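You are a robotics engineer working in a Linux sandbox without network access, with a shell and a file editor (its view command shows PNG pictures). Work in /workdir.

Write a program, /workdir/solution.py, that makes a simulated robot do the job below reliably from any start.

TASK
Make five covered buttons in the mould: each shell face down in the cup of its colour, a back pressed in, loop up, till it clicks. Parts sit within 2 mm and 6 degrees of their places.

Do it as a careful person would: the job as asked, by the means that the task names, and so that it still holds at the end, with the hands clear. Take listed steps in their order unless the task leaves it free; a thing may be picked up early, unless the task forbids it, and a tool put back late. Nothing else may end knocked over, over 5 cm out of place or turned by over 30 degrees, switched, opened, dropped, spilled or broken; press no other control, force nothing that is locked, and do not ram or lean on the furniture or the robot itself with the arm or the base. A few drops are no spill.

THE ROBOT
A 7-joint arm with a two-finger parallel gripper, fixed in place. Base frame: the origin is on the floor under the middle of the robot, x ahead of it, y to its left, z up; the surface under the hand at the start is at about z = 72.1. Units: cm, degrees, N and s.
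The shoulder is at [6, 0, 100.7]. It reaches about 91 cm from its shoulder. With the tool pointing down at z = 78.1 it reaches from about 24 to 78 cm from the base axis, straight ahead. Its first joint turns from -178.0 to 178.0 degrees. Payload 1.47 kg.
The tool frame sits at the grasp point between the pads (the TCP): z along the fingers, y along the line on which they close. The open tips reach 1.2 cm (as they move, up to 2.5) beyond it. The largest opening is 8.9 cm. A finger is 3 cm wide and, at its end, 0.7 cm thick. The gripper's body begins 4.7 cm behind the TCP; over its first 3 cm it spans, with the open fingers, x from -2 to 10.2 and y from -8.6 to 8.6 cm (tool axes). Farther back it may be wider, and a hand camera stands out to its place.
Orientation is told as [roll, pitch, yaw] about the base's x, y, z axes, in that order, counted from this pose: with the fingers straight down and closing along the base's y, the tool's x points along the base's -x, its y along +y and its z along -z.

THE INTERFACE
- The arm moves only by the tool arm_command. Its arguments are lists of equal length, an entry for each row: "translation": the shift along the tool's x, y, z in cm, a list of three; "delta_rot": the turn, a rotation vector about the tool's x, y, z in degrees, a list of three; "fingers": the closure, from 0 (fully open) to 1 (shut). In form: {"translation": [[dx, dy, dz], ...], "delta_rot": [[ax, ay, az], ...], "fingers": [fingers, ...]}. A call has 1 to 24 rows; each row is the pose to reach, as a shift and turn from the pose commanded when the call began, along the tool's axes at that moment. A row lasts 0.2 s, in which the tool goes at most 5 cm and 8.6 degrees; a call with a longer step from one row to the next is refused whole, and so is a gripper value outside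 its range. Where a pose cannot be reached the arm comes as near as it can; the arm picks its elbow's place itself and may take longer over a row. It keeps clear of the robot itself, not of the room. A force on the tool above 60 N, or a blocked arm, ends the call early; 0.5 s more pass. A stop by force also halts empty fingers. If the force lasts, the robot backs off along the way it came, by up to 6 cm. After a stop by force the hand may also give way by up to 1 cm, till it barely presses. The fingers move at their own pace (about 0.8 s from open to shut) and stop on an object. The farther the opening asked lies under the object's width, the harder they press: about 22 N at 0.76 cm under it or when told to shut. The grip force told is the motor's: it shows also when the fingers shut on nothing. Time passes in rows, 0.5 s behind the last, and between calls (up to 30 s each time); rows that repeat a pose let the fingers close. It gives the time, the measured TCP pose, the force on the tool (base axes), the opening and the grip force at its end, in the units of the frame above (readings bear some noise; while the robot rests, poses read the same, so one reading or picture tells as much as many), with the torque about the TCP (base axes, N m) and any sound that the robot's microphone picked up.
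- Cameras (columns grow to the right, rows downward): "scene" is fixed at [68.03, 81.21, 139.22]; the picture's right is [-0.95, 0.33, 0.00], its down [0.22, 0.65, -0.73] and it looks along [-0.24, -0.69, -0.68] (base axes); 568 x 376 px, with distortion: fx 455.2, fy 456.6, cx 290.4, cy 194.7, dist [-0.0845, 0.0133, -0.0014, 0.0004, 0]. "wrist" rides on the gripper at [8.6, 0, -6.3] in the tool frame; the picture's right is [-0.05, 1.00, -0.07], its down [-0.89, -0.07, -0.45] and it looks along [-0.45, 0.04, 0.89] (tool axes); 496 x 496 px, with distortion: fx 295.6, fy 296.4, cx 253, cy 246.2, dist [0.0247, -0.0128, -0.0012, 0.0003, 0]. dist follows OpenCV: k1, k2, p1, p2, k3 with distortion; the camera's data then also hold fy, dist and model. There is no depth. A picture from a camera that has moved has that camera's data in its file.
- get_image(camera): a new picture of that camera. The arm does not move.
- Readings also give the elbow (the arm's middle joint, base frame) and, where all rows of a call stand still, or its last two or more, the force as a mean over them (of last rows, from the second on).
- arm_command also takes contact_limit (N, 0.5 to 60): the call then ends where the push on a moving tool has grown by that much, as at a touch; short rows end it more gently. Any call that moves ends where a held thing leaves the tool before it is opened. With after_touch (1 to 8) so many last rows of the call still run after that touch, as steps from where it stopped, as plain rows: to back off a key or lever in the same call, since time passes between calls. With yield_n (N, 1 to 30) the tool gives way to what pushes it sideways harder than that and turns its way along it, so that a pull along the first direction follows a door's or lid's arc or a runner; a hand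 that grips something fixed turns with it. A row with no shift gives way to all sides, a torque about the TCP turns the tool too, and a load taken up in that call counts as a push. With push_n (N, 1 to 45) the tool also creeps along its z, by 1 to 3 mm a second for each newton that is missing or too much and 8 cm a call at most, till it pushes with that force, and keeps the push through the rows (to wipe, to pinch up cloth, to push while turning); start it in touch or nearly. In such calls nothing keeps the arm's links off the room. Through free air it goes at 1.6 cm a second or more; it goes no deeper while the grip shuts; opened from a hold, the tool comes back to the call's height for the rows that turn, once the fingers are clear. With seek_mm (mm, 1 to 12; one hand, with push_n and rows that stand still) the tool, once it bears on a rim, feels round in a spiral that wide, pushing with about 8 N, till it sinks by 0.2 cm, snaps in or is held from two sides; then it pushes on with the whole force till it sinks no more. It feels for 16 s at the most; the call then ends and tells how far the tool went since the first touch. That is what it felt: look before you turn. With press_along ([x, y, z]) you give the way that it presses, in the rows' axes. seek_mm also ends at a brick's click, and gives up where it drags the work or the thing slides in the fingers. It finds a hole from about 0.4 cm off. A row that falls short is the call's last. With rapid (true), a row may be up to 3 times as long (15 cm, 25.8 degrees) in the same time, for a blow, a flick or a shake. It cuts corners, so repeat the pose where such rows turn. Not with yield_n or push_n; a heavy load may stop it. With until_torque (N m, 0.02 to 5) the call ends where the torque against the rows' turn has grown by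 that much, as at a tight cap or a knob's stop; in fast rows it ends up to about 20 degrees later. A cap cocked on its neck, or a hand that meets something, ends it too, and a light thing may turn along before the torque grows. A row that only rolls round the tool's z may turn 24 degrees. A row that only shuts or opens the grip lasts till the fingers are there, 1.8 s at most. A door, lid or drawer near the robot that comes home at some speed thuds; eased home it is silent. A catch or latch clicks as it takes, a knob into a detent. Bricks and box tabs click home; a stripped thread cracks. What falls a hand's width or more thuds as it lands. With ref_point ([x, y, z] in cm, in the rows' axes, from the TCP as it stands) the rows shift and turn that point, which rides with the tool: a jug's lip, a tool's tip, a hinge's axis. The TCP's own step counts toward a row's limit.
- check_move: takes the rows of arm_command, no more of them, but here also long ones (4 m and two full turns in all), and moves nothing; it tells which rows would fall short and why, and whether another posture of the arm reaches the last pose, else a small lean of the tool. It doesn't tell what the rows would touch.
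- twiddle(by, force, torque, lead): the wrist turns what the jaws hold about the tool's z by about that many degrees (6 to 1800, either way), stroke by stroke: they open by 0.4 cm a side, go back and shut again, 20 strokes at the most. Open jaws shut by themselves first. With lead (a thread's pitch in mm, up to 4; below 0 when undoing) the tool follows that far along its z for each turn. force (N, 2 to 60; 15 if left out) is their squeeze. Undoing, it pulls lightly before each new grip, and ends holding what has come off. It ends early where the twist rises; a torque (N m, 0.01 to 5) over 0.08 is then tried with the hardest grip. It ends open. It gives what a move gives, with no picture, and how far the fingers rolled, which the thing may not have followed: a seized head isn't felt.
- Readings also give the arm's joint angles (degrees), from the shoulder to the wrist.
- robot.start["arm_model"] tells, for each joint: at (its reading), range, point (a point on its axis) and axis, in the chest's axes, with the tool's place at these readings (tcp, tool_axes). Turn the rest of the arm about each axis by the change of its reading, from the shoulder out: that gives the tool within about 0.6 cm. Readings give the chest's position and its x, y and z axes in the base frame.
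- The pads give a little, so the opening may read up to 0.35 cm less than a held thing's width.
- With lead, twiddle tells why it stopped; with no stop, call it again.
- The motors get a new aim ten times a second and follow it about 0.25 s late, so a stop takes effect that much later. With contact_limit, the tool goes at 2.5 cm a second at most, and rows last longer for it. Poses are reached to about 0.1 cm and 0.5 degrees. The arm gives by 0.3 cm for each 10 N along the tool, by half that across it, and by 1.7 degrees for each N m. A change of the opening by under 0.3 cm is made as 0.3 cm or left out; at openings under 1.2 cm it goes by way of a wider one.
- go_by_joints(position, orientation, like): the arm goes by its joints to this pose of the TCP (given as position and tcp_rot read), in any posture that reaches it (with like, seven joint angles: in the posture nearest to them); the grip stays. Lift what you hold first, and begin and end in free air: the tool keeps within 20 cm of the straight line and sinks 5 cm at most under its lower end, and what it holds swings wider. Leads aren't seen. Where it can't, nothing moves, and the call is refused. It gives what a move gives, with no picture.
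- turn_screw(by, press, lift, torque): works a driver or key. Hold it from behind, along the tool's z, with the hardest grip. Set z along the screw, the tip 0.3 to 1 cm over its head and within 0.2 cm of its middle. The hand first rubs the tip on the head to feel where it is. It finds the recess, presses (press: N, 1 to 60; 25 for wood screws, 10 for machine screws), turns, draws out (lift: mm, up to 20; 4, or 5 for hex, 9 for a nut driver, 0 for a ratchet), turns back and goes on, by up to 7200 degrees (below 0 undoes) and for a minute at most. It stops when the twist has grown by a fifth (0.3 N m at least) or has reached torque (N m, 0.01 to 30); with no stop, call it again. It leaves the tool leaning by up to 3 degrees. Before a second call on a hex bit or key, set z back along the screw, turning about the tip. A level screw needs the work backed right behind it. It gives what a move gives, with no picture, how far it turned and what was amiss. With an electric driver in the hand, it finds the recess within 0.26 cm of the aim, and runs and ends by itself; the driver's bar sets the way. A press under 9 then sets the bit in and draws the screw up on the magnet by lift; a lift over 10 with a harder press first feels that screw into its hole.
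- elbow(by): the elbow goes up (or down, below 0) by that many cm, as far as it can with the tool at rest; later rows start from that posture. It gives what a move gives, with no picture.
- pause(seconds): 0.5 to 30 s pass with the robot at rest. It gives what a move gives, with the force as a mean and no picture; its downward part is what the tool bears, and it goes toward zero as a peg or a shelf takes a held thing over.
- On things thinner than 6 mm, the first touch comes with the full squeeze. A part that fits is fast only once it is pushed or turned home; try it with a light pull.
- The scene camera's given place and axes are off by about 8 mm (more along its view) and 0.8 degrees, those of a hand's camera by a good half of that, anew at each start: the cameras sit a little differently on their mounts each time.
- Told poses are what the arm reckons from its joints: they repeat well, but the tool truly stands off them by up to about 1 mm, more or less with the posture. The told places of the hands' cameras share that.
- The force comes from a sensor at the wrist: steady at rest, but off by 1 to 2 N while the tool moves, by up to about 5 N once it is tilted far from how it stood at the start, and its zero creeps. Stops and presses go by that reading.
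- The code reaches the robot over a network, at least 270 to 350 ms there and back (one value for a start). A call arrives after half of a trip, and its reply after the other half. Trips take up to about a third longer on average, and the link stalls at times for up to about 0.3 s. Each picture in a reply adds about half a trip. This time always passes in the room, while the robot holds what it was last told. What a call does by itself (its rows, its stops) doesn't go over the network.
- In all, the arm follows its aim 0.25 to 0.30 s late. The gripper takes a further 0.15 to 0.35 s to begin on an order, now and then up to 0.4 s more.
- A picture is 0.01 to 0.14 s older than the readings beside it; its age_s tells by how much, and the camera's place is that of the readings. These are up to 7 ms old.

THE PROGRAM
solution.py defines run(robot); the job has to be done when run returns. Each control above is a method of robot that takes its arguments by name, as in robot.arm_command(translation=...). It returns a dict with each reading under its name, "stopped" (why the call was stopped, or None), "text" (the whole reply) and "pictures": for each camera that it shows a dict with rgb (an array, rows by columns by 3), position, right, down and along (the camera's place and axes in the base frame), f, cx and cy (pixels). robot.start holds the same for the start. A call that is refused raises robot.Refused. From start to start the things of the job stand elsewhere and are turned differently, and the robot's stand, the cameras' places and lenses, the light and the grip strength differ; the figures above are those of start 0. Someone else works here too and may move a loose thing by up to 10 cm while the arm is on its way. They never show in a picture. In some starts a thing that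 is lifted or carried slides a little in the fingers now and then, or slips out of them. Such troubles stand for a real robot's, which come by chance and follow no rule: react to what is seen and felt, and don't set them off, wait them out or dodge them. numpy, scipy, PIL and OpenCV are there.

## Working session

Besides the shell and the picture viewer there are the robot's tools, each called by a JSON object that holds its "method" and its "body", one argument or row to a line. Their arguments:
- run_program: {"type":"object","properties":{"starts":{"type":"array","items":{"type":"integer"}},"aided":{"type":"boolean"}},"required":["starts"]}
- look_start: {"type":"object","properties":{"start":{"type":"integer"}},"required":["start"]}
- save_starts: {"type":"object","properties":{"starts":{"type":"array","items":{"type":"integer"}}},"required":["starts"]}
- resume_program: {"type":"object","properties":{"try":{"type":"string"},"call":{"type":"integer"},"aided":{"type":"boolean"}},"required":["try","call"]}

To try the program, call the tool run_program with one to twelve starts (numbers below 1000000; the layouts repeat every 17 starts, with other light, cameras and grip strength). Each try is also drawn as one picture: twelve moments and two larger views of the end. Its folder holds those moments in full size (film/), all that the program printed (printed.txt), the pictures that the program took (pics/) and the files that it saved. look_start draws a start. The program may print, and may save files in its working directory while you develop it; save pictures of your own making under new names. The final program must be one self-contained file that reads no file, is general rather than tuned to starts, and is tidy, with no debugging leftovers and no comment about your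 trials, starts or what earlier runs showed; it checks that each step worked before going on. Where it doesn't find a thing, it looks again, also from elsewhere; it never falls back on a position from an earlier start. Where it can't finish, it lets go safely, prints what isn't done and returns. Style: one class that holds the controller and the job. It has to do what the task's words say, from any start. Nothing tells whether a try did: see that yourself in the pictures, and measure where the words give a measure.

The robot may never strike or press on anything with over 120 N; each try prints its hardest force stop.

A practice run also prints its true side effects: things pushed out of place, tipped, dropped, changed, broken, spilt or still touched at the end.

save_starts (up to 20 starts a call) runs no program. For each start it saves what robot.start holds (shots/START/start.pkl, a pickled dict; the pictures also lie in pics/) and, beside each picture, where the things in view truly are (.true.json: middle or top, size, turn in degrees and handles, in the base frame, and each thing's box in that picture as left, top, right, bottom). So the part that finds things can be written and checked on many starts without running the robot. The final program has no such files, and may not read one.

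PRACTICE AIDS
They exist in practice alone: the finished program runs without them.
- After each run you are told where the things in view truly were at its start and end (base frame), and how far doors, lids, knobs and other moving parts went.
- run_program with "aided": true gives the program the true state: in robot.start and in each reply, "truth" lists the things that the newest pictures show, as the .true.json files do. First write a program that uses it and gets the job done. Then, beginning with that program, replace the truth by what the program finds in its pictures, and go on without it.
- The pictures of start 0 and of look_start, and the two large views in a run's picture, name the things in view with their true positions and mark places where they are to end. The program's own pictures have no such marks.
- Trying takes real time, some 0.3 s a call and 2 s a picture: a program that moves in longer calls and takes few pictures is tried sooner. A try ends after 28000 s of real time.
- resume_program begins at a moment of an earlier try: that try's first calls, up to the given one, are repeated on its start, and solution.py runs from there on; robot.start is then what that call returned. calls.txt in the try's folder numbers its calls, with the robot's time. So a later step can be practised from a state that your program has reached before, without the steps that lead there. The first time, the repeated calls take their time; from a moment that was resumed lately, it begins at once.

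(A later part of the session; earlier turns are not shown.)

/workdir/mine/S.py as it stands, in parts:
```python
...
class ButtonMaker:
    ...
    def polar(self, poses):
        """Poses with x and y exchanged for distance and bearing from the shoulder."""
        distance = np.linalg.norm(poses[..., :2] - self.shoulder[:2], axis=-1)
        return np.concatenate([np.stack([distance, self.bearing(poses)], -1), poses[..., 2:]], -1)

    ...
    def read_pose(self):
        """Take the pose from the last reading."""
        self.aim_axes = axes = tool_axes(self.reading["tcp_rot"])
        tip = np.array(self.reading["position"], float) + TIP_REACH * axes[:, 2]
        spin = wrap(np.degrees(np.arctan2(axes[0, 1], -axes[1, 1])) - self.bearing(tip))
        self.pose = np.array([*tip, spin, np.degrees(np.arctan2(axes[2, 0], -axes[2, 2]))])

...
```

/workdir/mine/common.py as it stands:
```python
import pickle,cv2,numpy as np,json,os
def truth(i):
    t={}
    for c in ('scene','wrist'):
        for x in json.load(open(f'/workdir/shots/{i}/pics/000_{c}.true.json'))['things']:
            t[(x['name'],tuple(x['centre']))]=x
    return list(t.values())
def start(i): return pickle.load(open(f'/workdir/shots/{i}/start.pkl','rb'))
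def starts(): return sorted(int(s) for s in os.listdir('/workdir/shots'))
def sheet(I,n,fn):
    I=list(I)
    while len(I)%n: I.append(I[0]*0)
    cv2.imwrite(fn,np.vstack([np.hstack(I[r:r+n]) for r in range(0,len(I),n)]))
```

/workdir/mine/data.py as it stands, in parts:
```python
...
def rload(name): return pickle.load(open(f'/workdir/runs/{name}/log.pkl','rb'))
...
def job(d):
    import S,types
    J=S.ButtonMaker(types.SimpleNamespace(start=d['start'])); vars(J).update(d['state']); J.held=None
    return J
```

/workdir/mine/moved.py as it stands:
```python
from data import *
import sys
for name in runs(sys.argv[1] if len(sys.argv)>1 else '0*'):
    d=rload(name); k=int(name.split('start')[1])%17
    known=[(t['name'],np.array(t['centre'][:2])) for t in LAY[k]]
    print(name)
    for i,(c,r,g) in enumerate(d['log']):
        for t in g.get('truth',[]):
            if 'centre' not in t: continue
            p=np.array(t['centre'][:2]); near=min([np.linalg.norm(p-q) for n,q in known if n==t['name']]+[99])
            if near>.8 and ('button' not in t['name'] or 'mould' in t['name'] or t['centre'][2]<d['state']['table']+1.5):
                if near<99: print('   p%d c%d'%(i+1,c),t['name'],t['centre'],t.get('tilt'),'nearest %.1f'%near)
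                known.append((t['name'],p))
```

{"method": "run_program", "body": {
  "starts": [37,42,36,38,40,41,43,44,45,47,50,48],
  "aided": true
}}

```text
start 37: the program ran to its end; ended at 500 s after 262 calls; force stops 0; side effects: none; picture: runs/011_start37/film.png
truly, at the start (base frame, cm): red button shell middle [24.7, 44.9, 72.6], turned 37.0 degrees; green button shell middle [58.7, 36.6, 72.6], turned -178.0 degrees; blue button shell middle [77.5, 27.9, 72.6], turned 177.0 degrees; yellow button shell middle [46.8, 67.5, 72.6], turned -34.0 degrees; pink button shell middle [34.3, 33.3, 72.6], turned 105.0 degrees; large button back middle [72.5, 25.6, 72.8], turned 135.0 degrees; large button back middle [58.1, 27.4, 72.8], turned 31.0 degrees; large button back middle [61.1, 43.1, 72.8], turned -59.0 degrees; small button back middle [41.4, 30.9, 72.8], turned 157.0 degrees; small button back middle [31.8, 54.1, 72.8], turned -12.0 degrees; grey button shell middle [21.2, 50.8, 72.6], turned 133.0 degrees; lint roller middle [45.0, 59.8, 82.4], turned 157.0 degrees
truly, at the end (base frame, cm): red button shell middle [40.9, 48.3, 74.3], turned 26.0 degrees; green button shell middle [46.6, 48.0, 74.3], turned 163.0 degrees; blue button shell middle [52.3, 47.7, 74.3], turned -152.0 degrees; yellow button shell middle [43.5, 42.6, 74.3], turned -49.0 degrees; pink button shell middle [49.2, 42.3, 74.3], turned 99.0 degrees; large button back middle [52.3, 47.7, 75.1], turned 125.0 degrees; large button back middle [46.6, 48.0, 75.1], turned 40.0 degrees; large button back middle [40.9, 48.3, 75.1], turned -43.0 degrees; small button back middle [43.5, 42.6, 75.1], turned 162.0 degrees; small button back middle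 [49.2, 42.3, 75.1], turned -38.0 degrees; button mould middle [46.5, 45.3, 73.2], turned -3.0 degrees; lint roller middle [45.0, 59.8, 82.4], turned 157.0 degrees; grey button shell middle [21.2, 50.8, 72.6], turned 133.0 degrees; small green basket middle [81.9, 41.5, 75.1], turned 173.0 degrees

start 42: the program ran to its end; ended at 448 s after 240 calls; force stops 0; side effects: none; picture: runs/011_start42/film.png
truly, at the start (base frame, cm): red button shell middle [46.4, 8.4, 71.7], turned 131.0 degrees; green button shell middle [59.4, 13.9, 71.7], turned -12.0 degrees; blue button shell middle [37.6, 41.0, 71.7], turned 128.0 degrees; yellow button shell middle [28.7, 26.2, 71.7], turned 126.0 degrees; pink button shell middle [36.4, 21.8, 71.7], turned 118.0 degrees; large button back middle [60.7, -8.3, 72.0], turned 103.0 degrees; large button back middle [38.3, 54.9, 72.0], turned -46.0 degrees; large button back middle [29.4, 49.2, 72.0], turned -139.0 degrees; small button back middle [55.9, 17.0, 72.0], turned 111.0 degrees; small button back middle [71.2, 4.1, 72.0], turned 139.0 degrees; button mould middle [47.1, 26.3, 72.4], turned -61.0 degrees; grey button shell middle [22.6, 35.1, 71.7], turned 116.0 degrees; lint roller middle [50.0, 45.8, 73.6], turned 159.0 degrees
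truly, at the end (base frame, cm): red button shell middle [46.7, 32.4, 73.4], turned 157.0 degrees; green button shell middle [49.3, 27.5, 73.4], turned 6.0 degrees; blue button shell middle [52.0, 22.6, 73.4], turned 99.0 degrees; yellow button shell middle [43.3, 27.4, 73.4], turned 112.0 degrees; pink button shell middle [46.0, 22.6, 73.4], turned 112.0 degrees; large button back middle [49.3, 27.5, 74.2], turned 144.0 degrees; large button back middle [52.0, 22.6, 74.2], turned -43.0 degrees; large button back middle [46.7, 32.4, 74.2], turned -164.0 degrees; small button back middle [43.3, 27.4, 74.2], turned 126.0 degrees; small button back middle [61.2, 0.1, 72.0], turned 137.0 degrees; button mould middle [47.1, 26.3, 72.4], turned -61.0 degrees; lint roller middle [50.0, 45.8, 73.6], turned 159.0 degrees; grey button shell middle [22.6, 35.1, 71.7], turned 116.0 degrees; small green basket middle [81.5, 10.8, 74.1], turned 148.0 degrees
The pink button: the arm fell short of a pose
The pink button: the arm fell short of a pose
The pink button: the arm fell short of a pose
The pink button: the arm fell short of a pose
The pink button: the arm fell short of a pose
The pink button: the arm fell short of a pose
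The pink button: the arm fell short of a pose
The pink button: the arm fell short of a pose
The pink button: the arm fell short of a pose
The pink button: the arm fell short of a pose

start 36: the program crashed; ended at 607 s after 350 calls; force stops 0; side effects: none; picture: runs/011_start36/film.png
truly, at the start (base frame, cm): red button shell middle [30.4, 62.1, 72.9], turned -172.0 degrees; green button shell middle [33.3, 39.5, 72.9], turned -120.0 degrees; blue button shell middle [42.9, 34.0, 72.9], turned 101.0 degrees; yellow button shell middle [10.8, 54.7, 72.9], turned -172.0 degrees; pink button shell middle [24.8, 63.5, 72.9], turned 115.0 degrees; large button back middle [63.3, 31.9, 73.2], turned 66.0 degrees; large button back middle [65.7, 50.9, 73.2], turned 147.0 degrees; large button back middle [36.1, 76.1, 73.2], turned -72.0 degrees; small button back middle [59.8, 46.5, 73.2], turned -62.0 degrees; small button back middle [26.6, 43.2, 73.2], turned -64.0 degrees; grey button shell middle [21.3, 51.6, 72.9], turned 90.0 degrees; button mould middle [44.1, 47.5, 73.6], turned -27.0 degrees
truly, at the end (base frame, cm): red button shell middle [40.2, 52.4, 74.6], turned 177.0 degrees; green button shell middle [45.4, 49.8, 74.6], turned -124.0 degrees; blue button shell middle [50.4, 47.2, 74.6], turned 139.0 degrees; yellow button shell middle [40.3, 46.2, 74.6], turned 162.0 degrees; pink button shell middle [45.4, 43.7, 74.6], turned 90.0 degrees; large button back middle [40.2, 52.4, 75.5], turned 94.0 degrees; large button back middle [65.7, 50.9, 73.2], turned 147.0 degrees; large button back middle [24.8, 57.7, 73.2], turned 26.0 degrees; small button back middle [59.8, 46.5, 73.2], turned -62.0 degrees; small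 button back middle [38.7, 37.0, 73.1], turned -106.0 degrees; button mould middle [44.1, 47.5, 73.6], turned -27.0 degrees; grey button shell middle [21.3, 51.6, 72.9], turned 90.0 degrees; lint roller middle [48.4, 64.4, 74.9], turned 131.0 degrees
n: the arm fell short of a pose
The blue button: the arm fell short of a pose
The blue button: the arm fell short of a pose
The yellow button: the arm fell short of a pose
The yellow button: the arm fell short of a pose
The yellow button: the arm fell short of a pose
The pink button: the arm fell short of a pose
The pink button: the arm fell short of a pose
The pink button: the arm fell short of a pose
The pink button: the arm fell short of a pose
The green button: the arm fell short of a pose
The green button: the arm fell short of a pose
The green button: the arm fell short of a pose
The green button: the arm fell short of a pose
The blue button: the arm fell short of a pose
The blue button: the arm fell short of a pose
The blue button: the arm fell short of a pose
The blue button: the arm fell short of a pose
The yellow button: the arm fell short of a pose
The yellow button: the arm fell short of a pose
The yellow button: the part slipped out of the fingers
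The yellow button: the arm fell short of a pose
The pink button: the arm fell short of a pose
The pink button: the arm fell short of a pose
The pink button: the arm fell short of a pose
The pink button: the arm fell short of a pose
The green button: the arm fell short of a pose
The green button: the arm fell short of a pose
The blue button: the arm fell short of a pose
The blue button: the arm fell short of a pose
The yellow button: the arm fell short of a pose
The yellow button: the arm fell short of a pose
The pink button: the arm fell short of a pose
The pink button: the arm fell short of a pose
Traceback (most recent call last):
  File "solution.py", line 1125, in run
    try: J.work()
         ~~~~~~^^
  File "solution.py", line 1096, in work
    self.look_at_mould(self.pose[3], 14)
    ~~~~~~~~~~~~~~~~~~^^^^^^^^^^^^^^^^^^
  File "solution.py", line 796, in look_at_mould
    self.travel(poses[costs.argmin()])
    ~~~~~~~~~~~^^^^^^^^^^^^^^^^^^^^^^^
  File "solution.py", line 651, in travel
    self.move(*self.route(goal), stride=3.0 if self.held else 4.2)
    ~~~~~~~~~^^^^^^^^^^^^^^^^^^^^^^^^^^^^^^^^^^^^^^^^^^^^^^^^^^^^^
  File "solution.py", line 618, in move
    raise RuntimeError(self.reading["stopped"] or "the arm fell short of a pose")
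RuntimeError: the arm fell short of a pose

start 38: the program ran to its end; ended at 412 s after 226 calls; force stops 0; side effects: none; picture: runs/011_start38/film.png
truly, at the start (base frame, cm): red button shell middle [62.6, 15.1, 71.5], turned -77.0 degrees; green button shell middle [39.8, 42.5, 71.5], turned 171.0 degrees; blue button shell middle [32.0, 31.3, 71.5], turned -27.0 degrees; yellow button shell middle [75.2, 7.5, 71.5], turned 128.0 degrees; pink button shell middle [33.5, 54.4, 71.5], turned -11.0 degrees; large button back middle [41.7, 21.2, 71.8], turned 46.0 degrees; large button back middle [32.8, 46.4, 71.8], turned -138.0 degrees; large button back middle [67.4, 30.7, 71.8], turned -146.0 degrees; small button back middle [49.2, 12.5, 71.8], turned 149.0 degrees; small button back middle [31.0, 36.9, 71.8], turned 114.0 degrees; button mould middle [49.6, 31.9, 72.2], turned -23.0 degrees
truly, at the end (base frame, cm): red button shell middle [45.5, 36.5, 73.2], turned -49.0 degrees; green button shell middle [50.6, 34.3, 73.2], turned 156.0 degrees; blue button shell middle [55.8, 32.1, 73.2], turned -62.0 degrees; yellow button shell middle [45.9, 30.5, 73.2], turned 157.0 degrees; pink button shell middle [51.2, 28.2, 73.2], turned -42.0 degrees; large button back middle [45.5, 36.5, 74.1], turned 63.0 degrees; large button back middle [50.6, 34.3, 74.1], turned -162.0 degrees; large button back middle [55.8, 32.1, 74.1], turned -140.0 degrees; small button back middle [45.9, 30.5, 74.1], turned 169.0 degrees; small button back middle [51.2, 28.2, 74.1], turned 90.0 degrees; button mould middle [49.6, 31.9, 72.2], turned -23.0 degrees; lint roller middle [56.6, 49.1, 73.8], turned 143.0 degrees; grey button shell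 middle [25.2, 38.3, 71.5], turned 154.0 degrees; small green basket middle [81.9, 21.5, 73.9], turned 170.0 degrees
The blue button: the fingers shut on nothing

start 40: the program ran to its end; ended at 418 s after 232 calls; force stops 0; side effects: none; picture: runs/011_start40/film.png
truly, at the start (base frame, cm): red button shell middle [21.9, 47.0, 73.3], turned 127.0 degrees; green button shell middle [40.8, 12.4, 73.3], turned -112.0 degrees; blue button shell middle [30.3, 57.0, 73.3], turned 148.0 degrees; yellow button shell middle [50.4, 29.8, 73.3], turned 133.0 degrees; pink button shell middle [26.6, 25.1, 73.3], turned -10.0 degrees; large button back middle [21.5, 40.1, 73.6], turned 156.0 degrees; large button back middle [43.6, 7.8, 73.6], turned -135.0 degrees; large button back middle [19.6, 54.1, 73.6], turned -5.0 degrees; small button back middle [48.1, 18.6, 73.6], turned -84.0 degrees; small button back middle [39.8, 60.0, 73.6], turned -19.0 degrees; grey button shell middle [13.7, 44.4, 73.3], turned 161.0 degrees; button mould middle [36.2, 35.2, 74.0], turned -73.0 degrees; lint roller middle [46.1, 47.3, 75.2], turned 145.0 degrees
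truly, at the end (base frame, cm): red button shell middle [37.1, 41.6, 75.1], turned 119.0 degrees; green button shell middle [38.8, 35.9, 75.1], turned -83.0 degrees; blue button shell middle [40.6, 30.2, 75.1], turned 133.0 degrees; yellow button shell middle [32.4, 37.1, 75.1], turned 154.0 degrees; pink button shell middle [34.2, 31.4, 75.1], turned -11.0 degrees; large button back middle [37.1, 41.6, 76.0], turned 130.0 degrees; large button back middle [40.6, 30.2, 76.0], turned -102.0 degrees; large button back middle [38.8, 35.9, 76.0], turned -29.0 degrees; small button back middle [32.4, 37.1, 76.0], turned -54.0 degrees; small button back middle [34.2, 31.4, 76.0], turned -34.0 degrees; button mould middle [36.2, 35.2, 74.0], turned -73.0 degrees; lint roller middle [46.1, 47.3, 75.2], turned 145.0 degrees; grey button shell middle [13.7, 44.4, 73.3], turned 161.0 degrees; small green basket middle [68.3, 21.8, 76.0], turned 111.0 degrees
The blue button: the fingers shut on nothing
The green button: the part slipped out of the fingers

start 41: the program ran to its end; ended at 555 s after 290 calls; force stops 0; side effects: none; picture: runs/011_start41/film.png
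truly, at the start (base frame, cm): red button shell middle [20.1, 50.6, 72.5], turned 58.0 degrees; green button shell middle [57.8, 52.1, 72.5], turned 82.0 degrees; blue button shell middle [51.4, 38.6, 72.5], turned 47.0 degrees; yellow button shell middle [47.1, 31.6, 72.5], turned -139.0 degrees; pink button shell middle [27.9, 77.9, 72.5], turned -67.0 degrees; large button back middle [60.0, 25.3, 72.8], turned -154.0 degrees; large button back middle [24.5, 44.4, 72.8], turned 61.0 degrees; large button back middle [18.1, 70.6, 72.8], turned 55.0 degrees; small button back middle [41.8, 36.5, 72.8], turned -12.0 degrees; small button back middle [57.8, 29.9, 72.8], turned 41.0 degrees; button mould middle [40.3, 50.5, 73.2], turned -17.0 degrees; grey button shell middle [15.1, 57.2, 72.5], turned -167.0 degrees; lint roller middle [39.7, 64.8, 74.6], turned 149.0 degrees
truly, at the end (base frame, cm): red button shell middle [35.0, 55.3, 74.4], turned -98.0 degrees; green button shell middle [41.2, 53.4, 74.4], turned 75.0 degrees; blue button shell middle [47.3, 51.5, 74.4], turned 46.0 degrees; yellow button shell middle [36.3, 48.4, 74.4], turned -112.0 degrees; pink button shell middle [42.4, 46.5, 74.4], turned -85.0 degrees; large button back middle [47.3, 51.5, 75.4], turned -128.0 degrees; large button back middle [35.0, 55.3, 75.4], turned 47.0 degrees; large button back middle [41.2, 53.4, 75.4], turned -13.0 degrees; small button back middle [36.3, 48.4, 75.4], turned -1.0 degrees; small button back middle [42.4, 46.5, 75.4], turned 32.0 degrees; button mould middle [40.3, 50.5, 73.2], turned -17.0 degrees; lint roller middle [39.7, 64.8, 74.6], turned 149.0 degrees; grey button shell middle [15.1, 57.2, 72.5], turned -167.0 degrees; small green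 basket middle [70.5, 44.2, 74.9], turned 166.0 degrees
The green button: the part came to rest too high

start 43: the program ran to its end; ended at 403 s after 220 calls; force stops 0; side effects: none; picture: runs/011_start43/film.png
truly, at the start (base frame, cm): red button shell middle [39.8, 50.0, 71.5], turned -143.0 degrees; green button shell middle [56.5, 19.9, 71.5], turned -52.0 degrees; blue button shell middle [67.1, 7.2, 71.5], turned 137.0 degrees; yellow button shell middle [37.2, 32.2, 71.5], turned -128.0 degrees; pink button shell middle [33.2, 64.5, 71.5], turned -45.0 degrees; large button back middle [23.5, 52.9, 71.8], turned -114.0 degrees; large button back middle [43.5, 23.5, 71.8], turned 92.0 degrees; large button back middle [62.6, 18.8, 71.8], turned -124.0 degrees; small button back middle [42.2, 60.3, 71.8], turned -4.0 degrees; small button back middle [65.4, 28.7, 71.8], turned 144.0 degrees; grey button shell middle [29.3, 49.3, 71.5], turned 100.0 degrees; button mould middle [49.5, 38.0, 72.2], turned -65.0 degrees; lint roller middle [58.1, 56.7, 73.5], turned -177.0 degrees
truly, at the end (base frame, cm): red button shell middle [49.4, 44.5, 73.3], turned -151.0 degrees; green button shell middle [51.9, 39.2, 73.3], turned -34.0 degrees; blue button shell middle [54.5, 33.9, 73.3], turned 168.0 degrees; yellow button shell middle [45.6, 39.4, 73.3], turned -126.0 degrees; pink button shell middle [48.1, 34.1, 73.3], turned -67.0 degrees; large button back middle [51.9, 39.2, 74.2], turned -143.0 degrees; large button back middle [49.4, 44.5, 74.2], turned 41.0 degrees; large button back middle [54.5, 33.9, 74.2], turned -106.0 degrees; small button back middle [48.1, 34.1, 74.2], turned -24.0 degrees; small button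 back middle [45.6, 39.4, 74.2], turned 163.0 degrees; button mould middle [49.5, 38.0, 72.2], turned -65.0 degrees; lint roller middle [58.1, 56.7, 73.5], turned -177.0 degrees; small green basket middle [85.3, 20.4, 74.2], turned 130.0 degrees
The pink button: the part slipped out of the fingers

start 44: the program ran to its end; ended at 419 s after 232 calls; force stops 0; side effects: none; picture: runs/011_start44/film.png
truly, at the start (base frame, cm): red button shell middle [65.3, 21.9, 71.8], turned 179.0 degrees; green button shell middle [26.9, 49.4, 71.8], turned 167.0 degrees; blue button shell middle [28.8, 29.3, 71.8], turned 167.0 degrees; yellow button shell middle [13.2, 45.2, 71.8], turned 4.0 degrees; pink button shell middle [71.1, 31.9, 71.8], turned -121.0 degrees; large button back middle [59.3, 24.3, 72.1], turned -68.0 degrees; large button back middle [38.2, 45.6, 72.1], turned 123.0 degrees; large button back middle [45.7, 13.9, 72.1], turned -30.0 degrees; small button back middle [63.1, 29.7, 72.1], turned 72.0 degrees; small button back middle [62.7, 10.8, 72.1], turned -98.0 degrees
truly, at the end (base frame, cm): red button shell middle [42.1, 35.1, 73.6], turned -131.0 degrees; green button shell middle [47.4, 32.5, 73.6], turned 139.0 degrees; blue button shell middle [52.7, 29.9, 73.6], turned 104.0 degrees; yellow button shell middle [42.3, 28.7, 73.6], turned -41.0 degrees; pink button shell middle [47.6, 26.1, 73.6], turned -116.0 degrees; large button back middle [42.1, 35.1, 74.5], turned -50.0 degrees; large button back middle [47.4, 32.5, 74.5], turned 104.0 degrees; large button back middle [52.7, 29.9, 74.5], turned -19.0 degrees; small button back middle [42.3, 28.7, 74.5], turned 82.0 degrees; small button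 back middle [47.6, 26.1, 74.5], turned -78.0 degrees; button mould middle [46.2, 30.0, 72.5], turned -26.0 degrees; lint roller middle [52.0, 44.8, 73.7], turned 117.0 degrees; grey button shell middle [23.9, 36.3, 71.8], turned 166.0 degrees; small green basket middle [80.6, 17.6, 74.3], turned 143.0 degrees
The red button: the fingers shut on nothing
The yellow button: the part slipped out of the fingers

start 45: the program ran to its end; ended at 427 s after 220 calls; force stops 0; side effects: none; picture: runs/011_start45/film.png
truly, at the start (base frame, cm): red button shell middle [34.2, 55.7, 72.1], turned 118.0 degrees; green button shell middle [42.5, 18.2, 72.1], turned 0.0 degrees; blue button shell middle [51.8, 48.5, 72.1], turned 43.0 degrees; yellow button shell middle [50.7, 5.5, 72.1], turned -26.0 degrees; pink button shell middle [48.2, 38.8, 72.1], turned 58.0 degrees; large button back middle [48.0, 18.6, 72.3], turned 103.0 degrees; large button back middle [59.5, 0.0, 72.3], turned 10.0 degrees; large button back middle [70.0, 0.4, 72.3], turned -106.0 degrees; small button back middle [62.5, 7.8, 72.3], turned 78.0 degrees; small button back middle [65.9, 10.4, 72.3], turned -116.0 degrees
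truly, at the end (base frame, cm): red button shell middle [56.5, 30.0, 73.8], turned 13.0 degrees; green button shell middle [58.9, 24.8, 73.8], turned -39.0 degrees; blue button shell middle [61.3, 19.6, 73.8], turned 16.0 degrees; yellow button shell middle [52.7, 25.1, 73.8], turned -5.0 degrees; pink button shell middle [55.1, 19.9, 73.8], turned 38.0 degrees; large button back middle [56.5, 30.0, 74.6], turned 86.0 degrees; large button back middle [58.9, 24.8, 74.6], turned 15.0 degrees; large button back middle [61.3, 19.6, 74.6], turned -87.0 degrees; small button back middle [55.1, 19.9, 74.6], turned 93.0 degrees; small button back middle [52.7, 25.1, 74.6], turned -97.0 degrees; button mould middle [56.5, 23.7, 72.7], turned -66.0 degrees; lint roller middle [66.1, 36.2, 82.4], turned 137.0 degrees; grey button shell middle [34.1, 36.4, 72.1], turned -176.0 degrees; small green basket middle [89.5, 7.4, 74.5], turned 119.0 degrees
The red button: the part slipped out of the fingers
The red button: the part came to rest too high

start 47: the program ran to its end; ended at 492 s after 252 calls; force stops 0; side effects: none; picture: runs/011_start47/film.png
truly, at the start (base frame, cm): red button shell middle [61.8, 13.4, 71.7], turned 145.0 degrees; green button shell middle [48.9, 57.5, 71.7], turned 60.0 degrees; blue button shell middle [37.2, 51.4, 71.7], turned -34.0 degrees; yellow button shell middle [74.0, 21.0, 71.7], turned -82.0 degrees; pink button shell middle [63.8, 19.5, 71.7], turned -159.0 degrees; large button back middle [41.0, 39.1, 71.9], turned 42.0 degrees; large button back middle [44.5, 43.4, 71.9], turned -78.0 degrees; large button back middle [43.4, 19.9, 71.9], turned -83.0 degrees; small button back middle [54.6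, 54.0, 71.9], turned -113.0 degrees; small button back middle [68.6, 12.0, 71.9], turned 57.0 degrees; grey button shell middle [29.0, 40.2, 71.7], turned 85.0 degrees; button mould middle [50.8, 27.7, 72.4], turned -47.0 degrees; lint roller middle [62.7, 42.1, 73.5], turned 145.0 degrees
truly, at the end (base frame, cm): red button shell middle [48.7, 34.0, 73.5], turned 171.0 degrees; green button shell middle [52.8, 29.6, 73.5], turned 37.0 degrees; blue button shell middle [56.9, 25.3, 73.5], turned -66.0 degrees; yellow button shell middle [46.6, 27.8, 73.5], turned -73.0 degrees; pink button shell middle [50.7, 23.5, 73.5], turned -148.0 degrees; large button back middle [52.8, 29.6, 74.4], turned 28.0 degrees; large button back middle [56.9, 25.3, 74.4], turned -102.0 degrees; large button back middle [48.7, 34.0, 74.4], turned -73.0 degrees; small button back middle [50.7, 23.5, 74.4], turned -126.0 degrees; small button back middle [46.6, 27.8, 74.4], turned 64.0 degrees; button mould middle [50.8, 27.7, 72.4], turned -47.0 degrees; lint roller middle [62.7, 42.1, 73.5], turned 145.0 degrees; grey button shell middle [29.0, 40.2, 71.7], turned 85.0 degrees; small green basket middle [85.4, 7.7, 74.3], turned 157.0 degrees

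start 50: the program ran to its end; ended at 469 s after 255 calls; force stops 0; side effects: none; picture: runs/011_start50/film.png
truly, at the start (base frame, cm): red button shell middle [31.4, 53.7, 73.3], turned -126.0 degrees; green button shell middle [62.8, 50.9, 73.3], turned 163.0 degrees; blue button shell middle [60.7, 34.5, 73.3], turned -153.0 degrees; yellow button shell middle [32.3, 39.9, 73.3], turned 107.0 degrees; pink button shell middle [45.3, 32.8, 73.3], turned 27.0 degrees; large button back middle [41.9, 27.8, 73.6], turned 13.0 degrees; large button back middle [51.7, 32.2, 73.6], turned -12.0 degrees; large button back middle [18.2, 56.7, 73.6], turned 40.0 degrees; small button back middle [62.0, 24.0, 73.6], turned -66.0 degrees; small button back middle [38.4, 57.3, 73.6], turned -86.0 degrees; grey button shell middle [20.9, 51.2, 73.3], turned 96.0 degrees; button mould middle [45.5, 45.8, 74.0], turned -36.0 degrees; lint roller middle [40.9, 66.0, 84.0], turned 157.0 degrees
truly, at the end (base frame, cm): red button shell middle [42.2, 51.6, 75.1], turned -112.0 degrees; green button shell middle [47.1, 48.1, 75.1], turned 167.0 degrees; blue button shell middle [52.0, 44.6, 75.1], turned -140.0 degrees; yellow button shell middle [41.2, 45.1, 75.1], turned 101.0 degrees; pink button shell middle [46.1, 41.7, 75.1], turned 32.0 degrees; large button back middle [47.1, 48.1, 76.0], turned 27.0 degrees; large button back middle [42.2, 51.6, 76.0], turned 9.0 degrees; large button back middle [52.0, 44.6, 76.0], turned 6.0 degrees; small button back middle [46.1, 41.7, 76.0], turned -42.0 degrees; small button back middle [41.2, 45.1, 76.0], turned -88.0 degrees; button mould middle [45.5, 45.8, 74.0], turned -36.0 degrees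; lint roller middle [40.9, 66.0, 84.0], turned 157.0 degrees; grey button shell middle [20.9, 51.2, 73.3], turned 96.0 degrees; small green basket middle [79.6, 35.9, 76.0], turned 100.0 degrees
The red button: the part slipped out of the fingers
The red button: the part slipped out of the fingers

start 48: the program ran to its end; ended at 459 s after 233 calls; force stops 0; side effects: none; picture: runs/011_start48/film.png
truly, at the start (base frame, cm): red button shell middle [50.0, 65.2, 73.0], turned -119.0 degrees; green button shell middle [30.8, 52.6, 73.0], turned 109.0 degrees; blue button shell middle [20.5, 54.9, 73.0], turned -142.0 degrees; yellow button shell middle [32.1, 67.7, 73.0], turned -46.0 degrees; pink button shell middle [43.4, 17.9, 73.0], turned 80.0 degrees; large button back middle [56.4, 40.0, 73.2], turned -139.0 degrees; large button back middle [49.9, 25.3, 73.2], turned -116.0 degrees; large button back middle [34.1, 29.4, 73.2], turned -98.0 degrees; small button back middle [27.5, 43.3, 73.2], turned 50.0 degrees; small button back middle [59.1, 8.6, 73.2], turned 71.0 degrees; button mould middle [41.6, 38.2, 73.7], turned -28.0 degrees; small green basket middle [72.9, 26.5, 75.6], turned 169.0 degrees
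truly, at the end (base frame, cm): red button shell middle [37.6, 43.4, 74.7], turned -117.0 degrees; green button shell middle [42.9, 40.6, 74.7], turned 93.0 degrees; blue button shell middle [48.0, 37.9, 74.7], turned -178.0 degrees; yellow button shell middle [37.5, 37.0, 74.7], turned -59.0 degrees; pink button shell middle [42.7, 34.2, 74.7], turned 98.0 degrees; large button back middle [42.9, 40.6, 75.6], turned -137.0 degrees; large button back middle [48.0, 37.9, 75.6], turned -105.0 degrees; large button back middle [37.6, 43.4, 75.6], turned -87.0 degrees; small button back middle [37.5, 37.0, 75.6], turned 40.0 degrees; small button back middle [42.7, 34.2, 75.6], turned 105.0 degrees; button mould middle [41.6, 38.2, 73.7], turned -28.0 degrees; lint roller middle [46.4, 54.8, 83.3], turned 178.0 degrees; grey button shell middle [20.0, 47.5, 73.0], turned 95.0 degrees; small green basket middle [72.9, 26.5, 75.6], turned 169.0 degrees
```

```bash
cd /workdir/mine; cat > calls.py <<'EOF'
import sys
from data import *
from S import *
np.set_printoptions(linewidth=250,precision=1,suppress=True)
d=rload(sys.argv[1]); J=job(d)
for c in range(int(sys.argv[2]),int(sys.argv[3])+1):
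    n,k,o=d['calls'][c-1]
    if 'position' not in o: print(c,n); continue
    J.reading=o; J.read_pose()
    print(c,n[:5],len(k.get('fingers',[])),o['time_s'],J.pose[:2],J.polar(J.pose)-[0,0,J.table,0,0],o['wrist_force'],o['gripper_width'],np.array(o['joint angles']).round(),o['stopped'] or '',[l for l in o['text'].split('\n')[12:] if 'chest' not in l])
EOF
for s in 42 36; do grep -v ' track \| press \| stock ' ../runs/011_start$s/notes.txt | cut -c1-170 | grep -m2 -B8 TROUBLE; echo; done; python3 moved.py '011*'
```

```text
c198 p45 t382 best [61.00 0.30 71.23 50.00 60.00] 1.12
c199 p45 t384 elbow 14.38 [-18.20 63.20 -9.50 81.10 -91.00 -63.40 41.60]
c202 p45 t394 set down [61.00 0.30 71.23 50.00 60.00] -0.00
c204 p45 t399 best [61.00 0.30 71.91 50.45 0.00] 0.00
c205 p45 t400 elbow 8.67 [-30.90 45.60 -6.70 117.70 -89.00 -63.20 19.60]
c207 p46 t403 seen [61.00 0.30 71.23] [[back small None [61.22 0.12] 1.00 0.07]]
c207 p46 t403 best [61.22 0.12 71.91 -44.13 0.00] 0.00
c208 p46 t406 elbow 15.42 [2.50 60.20 -5.80 52.20 -174.70 -67.90 126.70]
c209 p46 t409 TROUBLE the arm fell short of a pose time_s: 408.9 | position: [61.02, 0.22, 80.15] | tcp_rot: [0.1, 0.1, 151.5] | wrist_force: [0.3, 0.3, -1.0] | moment: [
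c210 p46 t410 STEP 4 True
c210 p46 t410 best [61.22 0.12 71.91 -44.13 0.00] 0.00
c211 p46 t412 elbow 23.08 [26.20 87.70 -94.00 59.30 -89.80 -94.60 175.40]
c212 p46 t413 TROUBLE the arm fell short of a pose time_s: 412.6 | position: [60.93, 0.12, 80.25] | tcp_rot: [-0.2, 0.0, 150.9] | wrist_force: [0.0, -0.1, -1.1] | moment:

c65 p21 t136 shell rest 0.20
c68 p22 t139 in cup shell [[shell large green [-0.04 0.01 0.00] 1.00]]
c68 p22 t139 STEP 2 False
c68 p22 t139 best [42.88 34.05 72.96 116.31 0.00] 0.00
c70 p23 t142 seen [42.88 34.05 72.45] [[shell large blue [42.87 34.08] 1.00 0.07]]
c70 p23 t142 best [42.87 34.08 72.96 115.29 0.00] 0.00
c73 p23 t148 grip 3.56 3.62 [0.06 -0.02 0.55] 27.40
c74 p23 t150 best [50.47 47.32 74.71 115.18 0.00] 0.00
c75 p23 t153 TROUBLE the part slipped out of the fingers time_s: 152.8 | position: [53.69, 38.12, 81.71] | tcp_rot: [0.0, -0.7, -29.6] | wrist_force: [0.5, -0.4, 0.4] | m
--
c84 p25 t166 best [50.35 47.27 74.72 107.51 0.00] 0.00
c88 p26 t176 shell rest 0.05
c91 p27 t179 in cup shell [[shell large blue [-0.01 -0.04 -0.00] 1.00]]
c91 p27 t179 STEP 3 False
c91 p27 t179 best [10.79 54.75 73.02 108.02 0.00] 0.00
c93 p28 t183 seen [10.79 54.75 72.45] [[shell small yellow [10.80 54.77] 1.00 0.07]]
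c93 p28 t183 best [10.80 54.77 73.02 109.03 0.00] 0.00
c96 p28 t189 grip 1.89 2.76 [0.08 0.04 0.61] 0.00
c96 p28 t189 TROUBLE the fingers shut on nothing time_s: 188.9 | position: [10.89, 54.73, 75.56] | tcp_rot: [0.4, -0.1, 14.1] | wrist_force: [0.5, -0.1, 0.3] | mean force

011_start36
   p24 c78 blue button shell [52.0, 33.1, 72.9] 0 nearest 9.1
   p29 c99 yellow button shell [12.5, 63.1, 72.9] 0 nearest 8.6
   p40 c194 large button back [24.8, 57.7, 73.2] 0 nearest 21.6
   p41 c210 small button back [42.1, 35.4, 73.2] 0 nearest 17.4
   p45 c286 small button back [38.1, 37.4, 73.2] 0 nearest 4.5
011_start37
   p24 c79 blue button shell [64.5, 23.0, 72.6] 0 nearest 13.9
   p28 c103 yellow button shell [26.6, 59.2, 72.6] 0 nearest 21.8
   p41 c190 large button back [58.4, 31.2, 72.8] 0 nearest 3.8
011_start38
   p8 c18 care card [65.1, 78.7, 71.2] None nearest 0.9
   p24 c74 blue button shell [38.1, 25.3, 71.5] 0 nearest 8.6
011_start40
   p7 c16 care card [58.2, 79.2, 72.9] None nearest 1.0
   p24 c74 blue button shell [35.8, 58.2, 73.3] 0 nearest 5.6
   p38 c149 large button back [30.6, 49.3, 73.6] 0 nearest 12.0
011_start41
   p21 c69 green button shell [24.2, 52.5, 72.5] 0 nearest 33.6
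   p31 c120 pink button shell [22.3, 52.4, 72.5] 0 nearest 26.1
   p38 c170 large button back [16.3, 64.4, 72.8] 0 nearest 6.5
   p40 c186 large button back [24.3, 50.5, 72.8] 0 nearest 6.1
   p50 c269 small button back [48.0, 32.2, 72.8] 0 nearest 7.5
011_start42
   p8 c18 care card [65.4, 71.8, 71.4] None nearest 1.0
   p39 c156 large button back [35.0, 36.3, 72.0] 0 nearest 14.1
   p46 c207 small button back [61.2, 0.1, 72.0] 0 nearest 10.8
011_start43
   p30 c104 pink button shell [32.8, 55.8, 71.5] 0 nearest 8.7
011_start44
   p8 c18 care card [61.2, 77.4, 71.5] None nearest 0.9
011_start45
   p8 c18 care card [82.1, 64.9, 71.7] None nearest 0.9
   p18 c51 red button shell [40.4, 42.3, 72.1] 0 nearest 14.8
   p36 c136 large button back [48.4, 35.7, 72.3] 0 nearest 17.1
011_start47
   p8 c18 care card [76.1, 70.8, 71.3] None nearest 0.9
   p21 c66 green button shell [34.8, 33.6, 71.7] 0 nearest 27.7
   p28 c106 yellow button shell [58.7, 13.8, 71.7] 0 nearest 16.9
   p44 c204 small button back [60.8, 15.7, 71.9] 0 nearest 8.6
   p48 c233 small button back [40.8, 41.7, 71.9] 0 nearest 18.5
011_start48
   p18 c54 red button shell [13.5, 52.2, 73.0] 0 nearest 38.7
   p28 c105 yellow button shell [29.5, 54.2, 73.0] 0 nearest 13.7
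011_start50
   p23 c78 green button shell [29.4, 49.8, 73.3] 0 nearest 33.4
   p47 c216 small button back [29.4, 51.8, 73.6] 0 nearest 10.5
```

```bash
cd /workdir/mine; grep -v ' track \| press \| stock ' ../runs/011_start36/notes.txt | cut -c1-150 | grep -m1 -B9 'fell short'; python3 calls.py 011_start36 150 163 | cut -c1-220; python3 calls.py 011_start42 192 204 | cut -c1-220;  grep -v ' track \| press \| stock ' ../runs/011_start42/notes.txt | cut -c1-150 | grep '^c19'
```

```text
c144 p37 t278 HEARD [heard: snap]
c148 p38 t284 in cup back [[back large None [-0.05 -0.01 0.00] 1.00]]
c148 p38 t284 STEP 1 True
c148 p38 t284 best [36.40 76.61 74.05 -13.43 60.00] 1.02
c150 p39 t288 seen [36.09 76.16 72.45] [[back large None [36.03 76.11] 1.00 0.08]]
c150 p39 t288 best [36.33 76.57 74.05 -11.45 60.00] 0.98
c153 p39 t294 grip 0.49 0.36 [-1.72 0.04 0.39] 25.90
c154 p39 t297 best [32.06 57.43 72.45 -70.00 60.00] 1.10
c155 p39 t299 elbow 2.72 [78.90 58.40 -1.60 90.40 34.30 -31.20 -18.40]
c156 p39 t302 TROUBLE the arm fell short of a pose time_s: 301.9 | position: [26.27, 59.18, 80.2] | tcp_rot: [0.2, 59.9, -173.8] | wrist_force: [-0.5,
150 get_image
151 arm_c 3 289.8 [35.5 75.4] [ 80.9  68.6   3.1 -11.6  60. ] [-0.4, -0.6, -0.7] 2.19 [ 80.  69.  -5.  76.  37. -26. -19.]  []
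152 arm_c 6 292.7 [36.3 76.6] [ 82.3  68.4   1.7 -11.4  60.3] [0.0, -0.5, 1.8] 2.19 [ 81.  74.  -8.  68.  39. -24. -18.]  []
153 arm_c 2 294.5 [36.3 76.6] [ 82.3  68.4   1.7 -11.4  60.3] [-0.6, -1.0, 2.3] 0.49 [ 81.  74.  -8.  68.  39. -24. -18.]  []
154 arm_c 5 297.3 [33.7 72.5] [ 77.6  69.    6.4 -11.5  59.8] [-0.1, -0.7, -1.3] 0.49 [ 79.  58.  -2.  90.  34. -31. -18.]  []
155 elbow 0 298.6 [33.7 72.5] [ 77.6  69.    6.4 -11.5  59.8] [0.0, -0.6, -1.3] 0.49 [ 79.  58.  -2.  90.  34. -31. -18.]  []
156 arm_c 10 301.9 [28.4 59.4] [ 63.5  69.3   6.5 -63.3  59.9] [-0.5, -0.6, -1.5] 0.49 [ 93.  86.   0.  29. 117. -75. -70.]  []
157 arm_c 1 303.0 [28.4 59.4] [ 63.5  69.3   6.4 -63.2  59.9] [-0.6, -0.5, -1.1] 0.49 [ 93.  86.   0.  28. 117. -75. -70.]  []
158 elbow 0 304.2 [28.4 59.4] [ 63.5  69.3   6.5 -63.3  59.9] [-0.4, -0.5, -1.2] 0.49 [ 93.  86.   0.  28. 117. -75. -70.]  []
159 arm_c 1 305.5 [25.8 58.9] [ 62.1  71.4   6.6 -60.2  60.3] [-0.4, -0.4, -1.4] 0.49 [102.  72. -11.  60. 121. -63. -57.]  []
160 arm_c 13 309.0 [30.6 59.5] [ 64.4  67.6   2.5 -59.7  60. ] [-0.2, -0.3, -1.2] 0.49 [ 92.  90.  -5.  27. 120. -70. -69.]  []
161 arm_c 22 313.1 [30.7 59.3] [ 64.2  67.4   1.7 -59.9  59.8] [-0.9, -0.5, 0.2] 0.49 [ 86.  91.  22.  31.  92. -76. -64.]  []
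162 arm_c 2 314.7 [25.8 58.6] [ 61.8  71.3   6.5 -60.1  59.9] [-0.2, -0.8, -1.6] 0.49 [ 85.  72.  22.  63.  91. -78. -50.]  []
163 elbow 0 316.1 [25.9 58.7] [ 61.9  71.3   6.5 -60.1  59.9] [-0.2, -1.1, -1.2] 0.49 [ 92.  70.   9.  62. 103. -71. -52.]  []
192 get_image
193 arm_c 19 374.2 [68.6  0.8] [62.6  0.7  6.5 49.4 59.9] [0.5, 0.2, -1.0] 2.2 [  2.  71. -41.  81. -68. -82.  46.]  []
194 get_image
195 arm_c 3 376.3 [70.6  3.3] [64.7  2.9  3.  50.  60. ] [0.3, -0.6, -0.8] 2.2 [ -0.  79. -37.  68. -68. -78.  49.]  []
196 arm_c 6 378.5 [71.4  4.7] [65.6  4.1  1.7 50.4 60. ] [0.2, 0.1, -0.4] 2.2 [ -2.  83. -36.  60. -69. -77.  52.]  []
197 arm_c 2 380.4 [71.4  4.6] [65.5  4.   1.7 50.5 60. ] [0.2, -0.1, 0.2] 1.24 [ -2.  83. -36.  60. -69. -77.  52.]  []
198 arm_c 5 382.3 [68.7  0.7] [62.7  0.6  6.5 50.3 60. ] [0.3, -0.4, -1.1] 1.24 [  1.  72. -39.  80. -69. -82.  46.]  []
199 elbow 0 384.1 [68.7  0.6] [62.7  0.6  6.5 50.2 60.1] [0.1, -0.2, -1.2] 1.24 [-18.  63. -10.  81. -91. -63.  42.]  []
200 arm_c 6 386.6 [58.2 -3. ] [52.3 -3.3  6.5 50.2 60.1] [-0.1, -0.1, -1.3] 1.24 [-24.  51. -11. 113. -86. -66.  20.]  []
201 arm_c 13 390.2 [61.3  0.7] [55.3  0.8  2.6 50.1 60.1] [0.3, -0.2, -1.3] 1.24 [-22.  60.  -8. 102. -86. -64.  22.]  []
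202 arm_c 22 394.1 [61.2  0.7] [55.2  0.7  1.7 50.1 59.7] [-0.3, -0.9, -0.3] 1.24 [-22.  60.  -8. 102. -85. -64.  21.] stopped in row 15: the force on the tool changed by as much as was asked; the commanded pose now lies
203 arm_c 2 395.8 [61.2  0.7] [55.2  0.7  1.7 50.1 59.7] [-0.4, -0.7, -1.0] 2.12 [-22.  60.  -8. 102. -85. -64.  21.]  []
204 arm_c 5 398.6 [56.9 -4.5] [51.1 -5.1  8.4 49.7 60. ] [0.0, -0.1, -1.1] 2.12 [-26.  46. -12. 118. -87. -67.  20.]  []
c192 p44 t369 in cup back [[back small None [-0.08 0.04 -0.00] 1.00]]
c192 p44 t369 STEP 4 True
c192 p44 t369 best [71.53 4.63 72.81 49.32 60.00] 1.14
c194 p45 t374 seen [71.20 4.19 71.23] [[back small None [71.13 4.15] 1.00 0.07]]
c194 p45 t374 best [71.46 4.60 72.81 50.35 60.00] 1.13
c197 p45 t380 grip 1.24 0.35 [-1.72 0.09 0.42] 27.60
c198 p45 t382 best [61.00 0.30 71.23 50.00 60.00] 1.12
c199 p45 t384 elbow 14.38 [-18.20 63.20 -9.50 81.10 -91.00 -63.40 41.60]
```

```bash
cd /workdir/mine; for s in 41 45; do grep -v ' track \| press \| stock \| best ' ../runs/011_start$s/notes.txt | cut -c1-170 | grep -B4 -A5 'too high'; echo; done; grep -v ' track \| press \| stock \| best ' ../runs/011_start44/notes.txt | cut -c1-170 | grep -B3 -A4 'TROUBLE'; grep -h -A1 'found lost\|LOST' ../runs/011*/notes.txt | grep -v STEP
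```

```text
c166 p37 t334 set down [16.28 64.45 71.92 -20.00 5.00] 0.01
c170 p38 t339 seen [16.28 64.45 71.92] [[back large None [16.28 64.48] 1.00 0.08]]
c173 p38 t344 grip 0.53 0.41 [-0.05 0.01 0.79] 26.50
c178 p39 t357 back rest 0.48
c178 p39 t357 TROUBLE the part came to rest too high time_s: 357.1 | position: [41.28, 53.43, 78.25] | tcp_rot: [0.3, 0.3, 167.0] | wrist_force: [-0.4, -0.1, 0.4] | momen
c182 p39 t368 set down [24.29 50.45 71.92 -70.00 0.00] 0.33
c184 p39 t371 STEP 1 True
c186 p40 t373 seen [24.29 50.45 71.92] [[back large None [24.29 50.48] 1.00 0.08]]
c189 p40 t378 grip 0.53 0.41 [0.07 -0.03 0.81] 26.80
c194 p41 t390 back rest 0.14

c117 p33 t239 STEP 0 True
c119 p34 t243 seen [47.98 18.59 71.58] [[back large None [47.98 18.55] 1.00 0.08]]
c123 p34 t250 grip 0.47 0.36 [-0.03 0.02 0.75] 26.80
c128 p35 t261 back rest 0.53
c128 p35 t261 TROUBLE the part came to rest too high time_s: 261.3 | position: [56.61, 30.02, 77.65] | tcp_rot: [-0.3, -0.2, -94.4] | wrist_force: [0.4, -0.2, 1.3] | mome
c132 p35 t271 set down [48.46 35.63 71.58 50.00 0.00] 0.37
c134 p35 t274 STEP 0 True
c136 p36 t276 seen [48.46 35.63 71.58] [[back large None [48.39 35.66] 1.00 0.08]]
c139 p36 t282 grip 0.47 0.36 [-0.03 0.03 0.67] 26.10
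c144 p37 t294 back rest -0.09

c40 p16 t78 STEP 0 False
c42 p17 t88 seen [65.36 21.80 71.36] [[back large None [59.40 24.15] 1.00 0.07] [back small None [63.18 29.61] 1.00 0.06] [shell large red [65.42 21.75] 1.00 0.09] [shell
c45 p17 t94 grip 2.80 3.74 [0.05 -0.01 0.53] 0.10
c45 p17 t94 TROUBLE the fingers shut on nothing time_s: 93.5 | position: [65.09, 22.11, 74.35] | tcp_rot: [0.0, -10.3, -46.8] | wrist_force: [0.0, 0.2, -0.2] | mean force
c46 p17 t95 STEP 0 False
c48 p18 t96 seen [65.42 21.75 71.36] [[back small None [63.13 29.61] 1.00 0.06] [back large None [59.36 24.15] 1.00 0.07] [shell large red [69.36 25.23] 1.00 0.10] [shell
c50 p19 t98 seen [69.36 25.23 71.36] [[back large None [59.40 24.12] 1.00 0.08] [back small None [63.17 29.60] 1.00 0.06] [shell large red [69.44 25.20] 1.00 0.11] [shell
c54 p19 t104 grip 3.72 3.74 [0.72 0.06 0.47] 23.20
--
c188 p44 t346 STEP 3 True
c190 p45 t350 seen [63.15 29.62 71.36] [[back small None [63.10 29.60] 1.00 0.08]]
c193 p45 t355 grip 0.48 0.37 [0.07 -0.01 0.64] 26.40
c194 p45 t357 TROUBLE the part slipped out of the fingers time_s: 356.8 | position: [63.13, 29.6, 80.49] | tcp_rot: [0.0, 0.1, -107.3] | wrist_force: [-0.3, -0.2, 0.1] | 
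c197 p46 t360 found lost [63.23 30.04 71.36] [63.10 29.60 71.36]
c197 p46 t360 STEP 3 True
c199 p47 t362 seen [63.23 30.04 71.36] [[back small None [63.21 30.00] 1.00 0.08]]
c202 p47 t367 grip 0.53 0.37 [0.04 0.01 0.75] 26.20
c78 p24 t156 found lost [52.01 33.14 72.45] [42.87 34.08 72.45]
--
c149 p38 t279 found lost [30.54 49.28 72.79] [19.60 54.09 72.79]
--
c104 p30 t203 found lost [32.75 55.72 71.04] [33.14 64.40 71.04]
--
c197 p46 t360 found lost [63.23 30.04 71.36] [63.10 29.60 71.36]
--
c51 p18 t111 found lost [40.37 42.24 71.58] [34.17 55.68 71.58]
--
c51 p18 t103 found lost [31.65 53.66 72.87] [31.48 53.66 72.87]
--
c139 p36 t262 found lost [51.80 32.12 72.87] [51.75 32.19 72.87]
```

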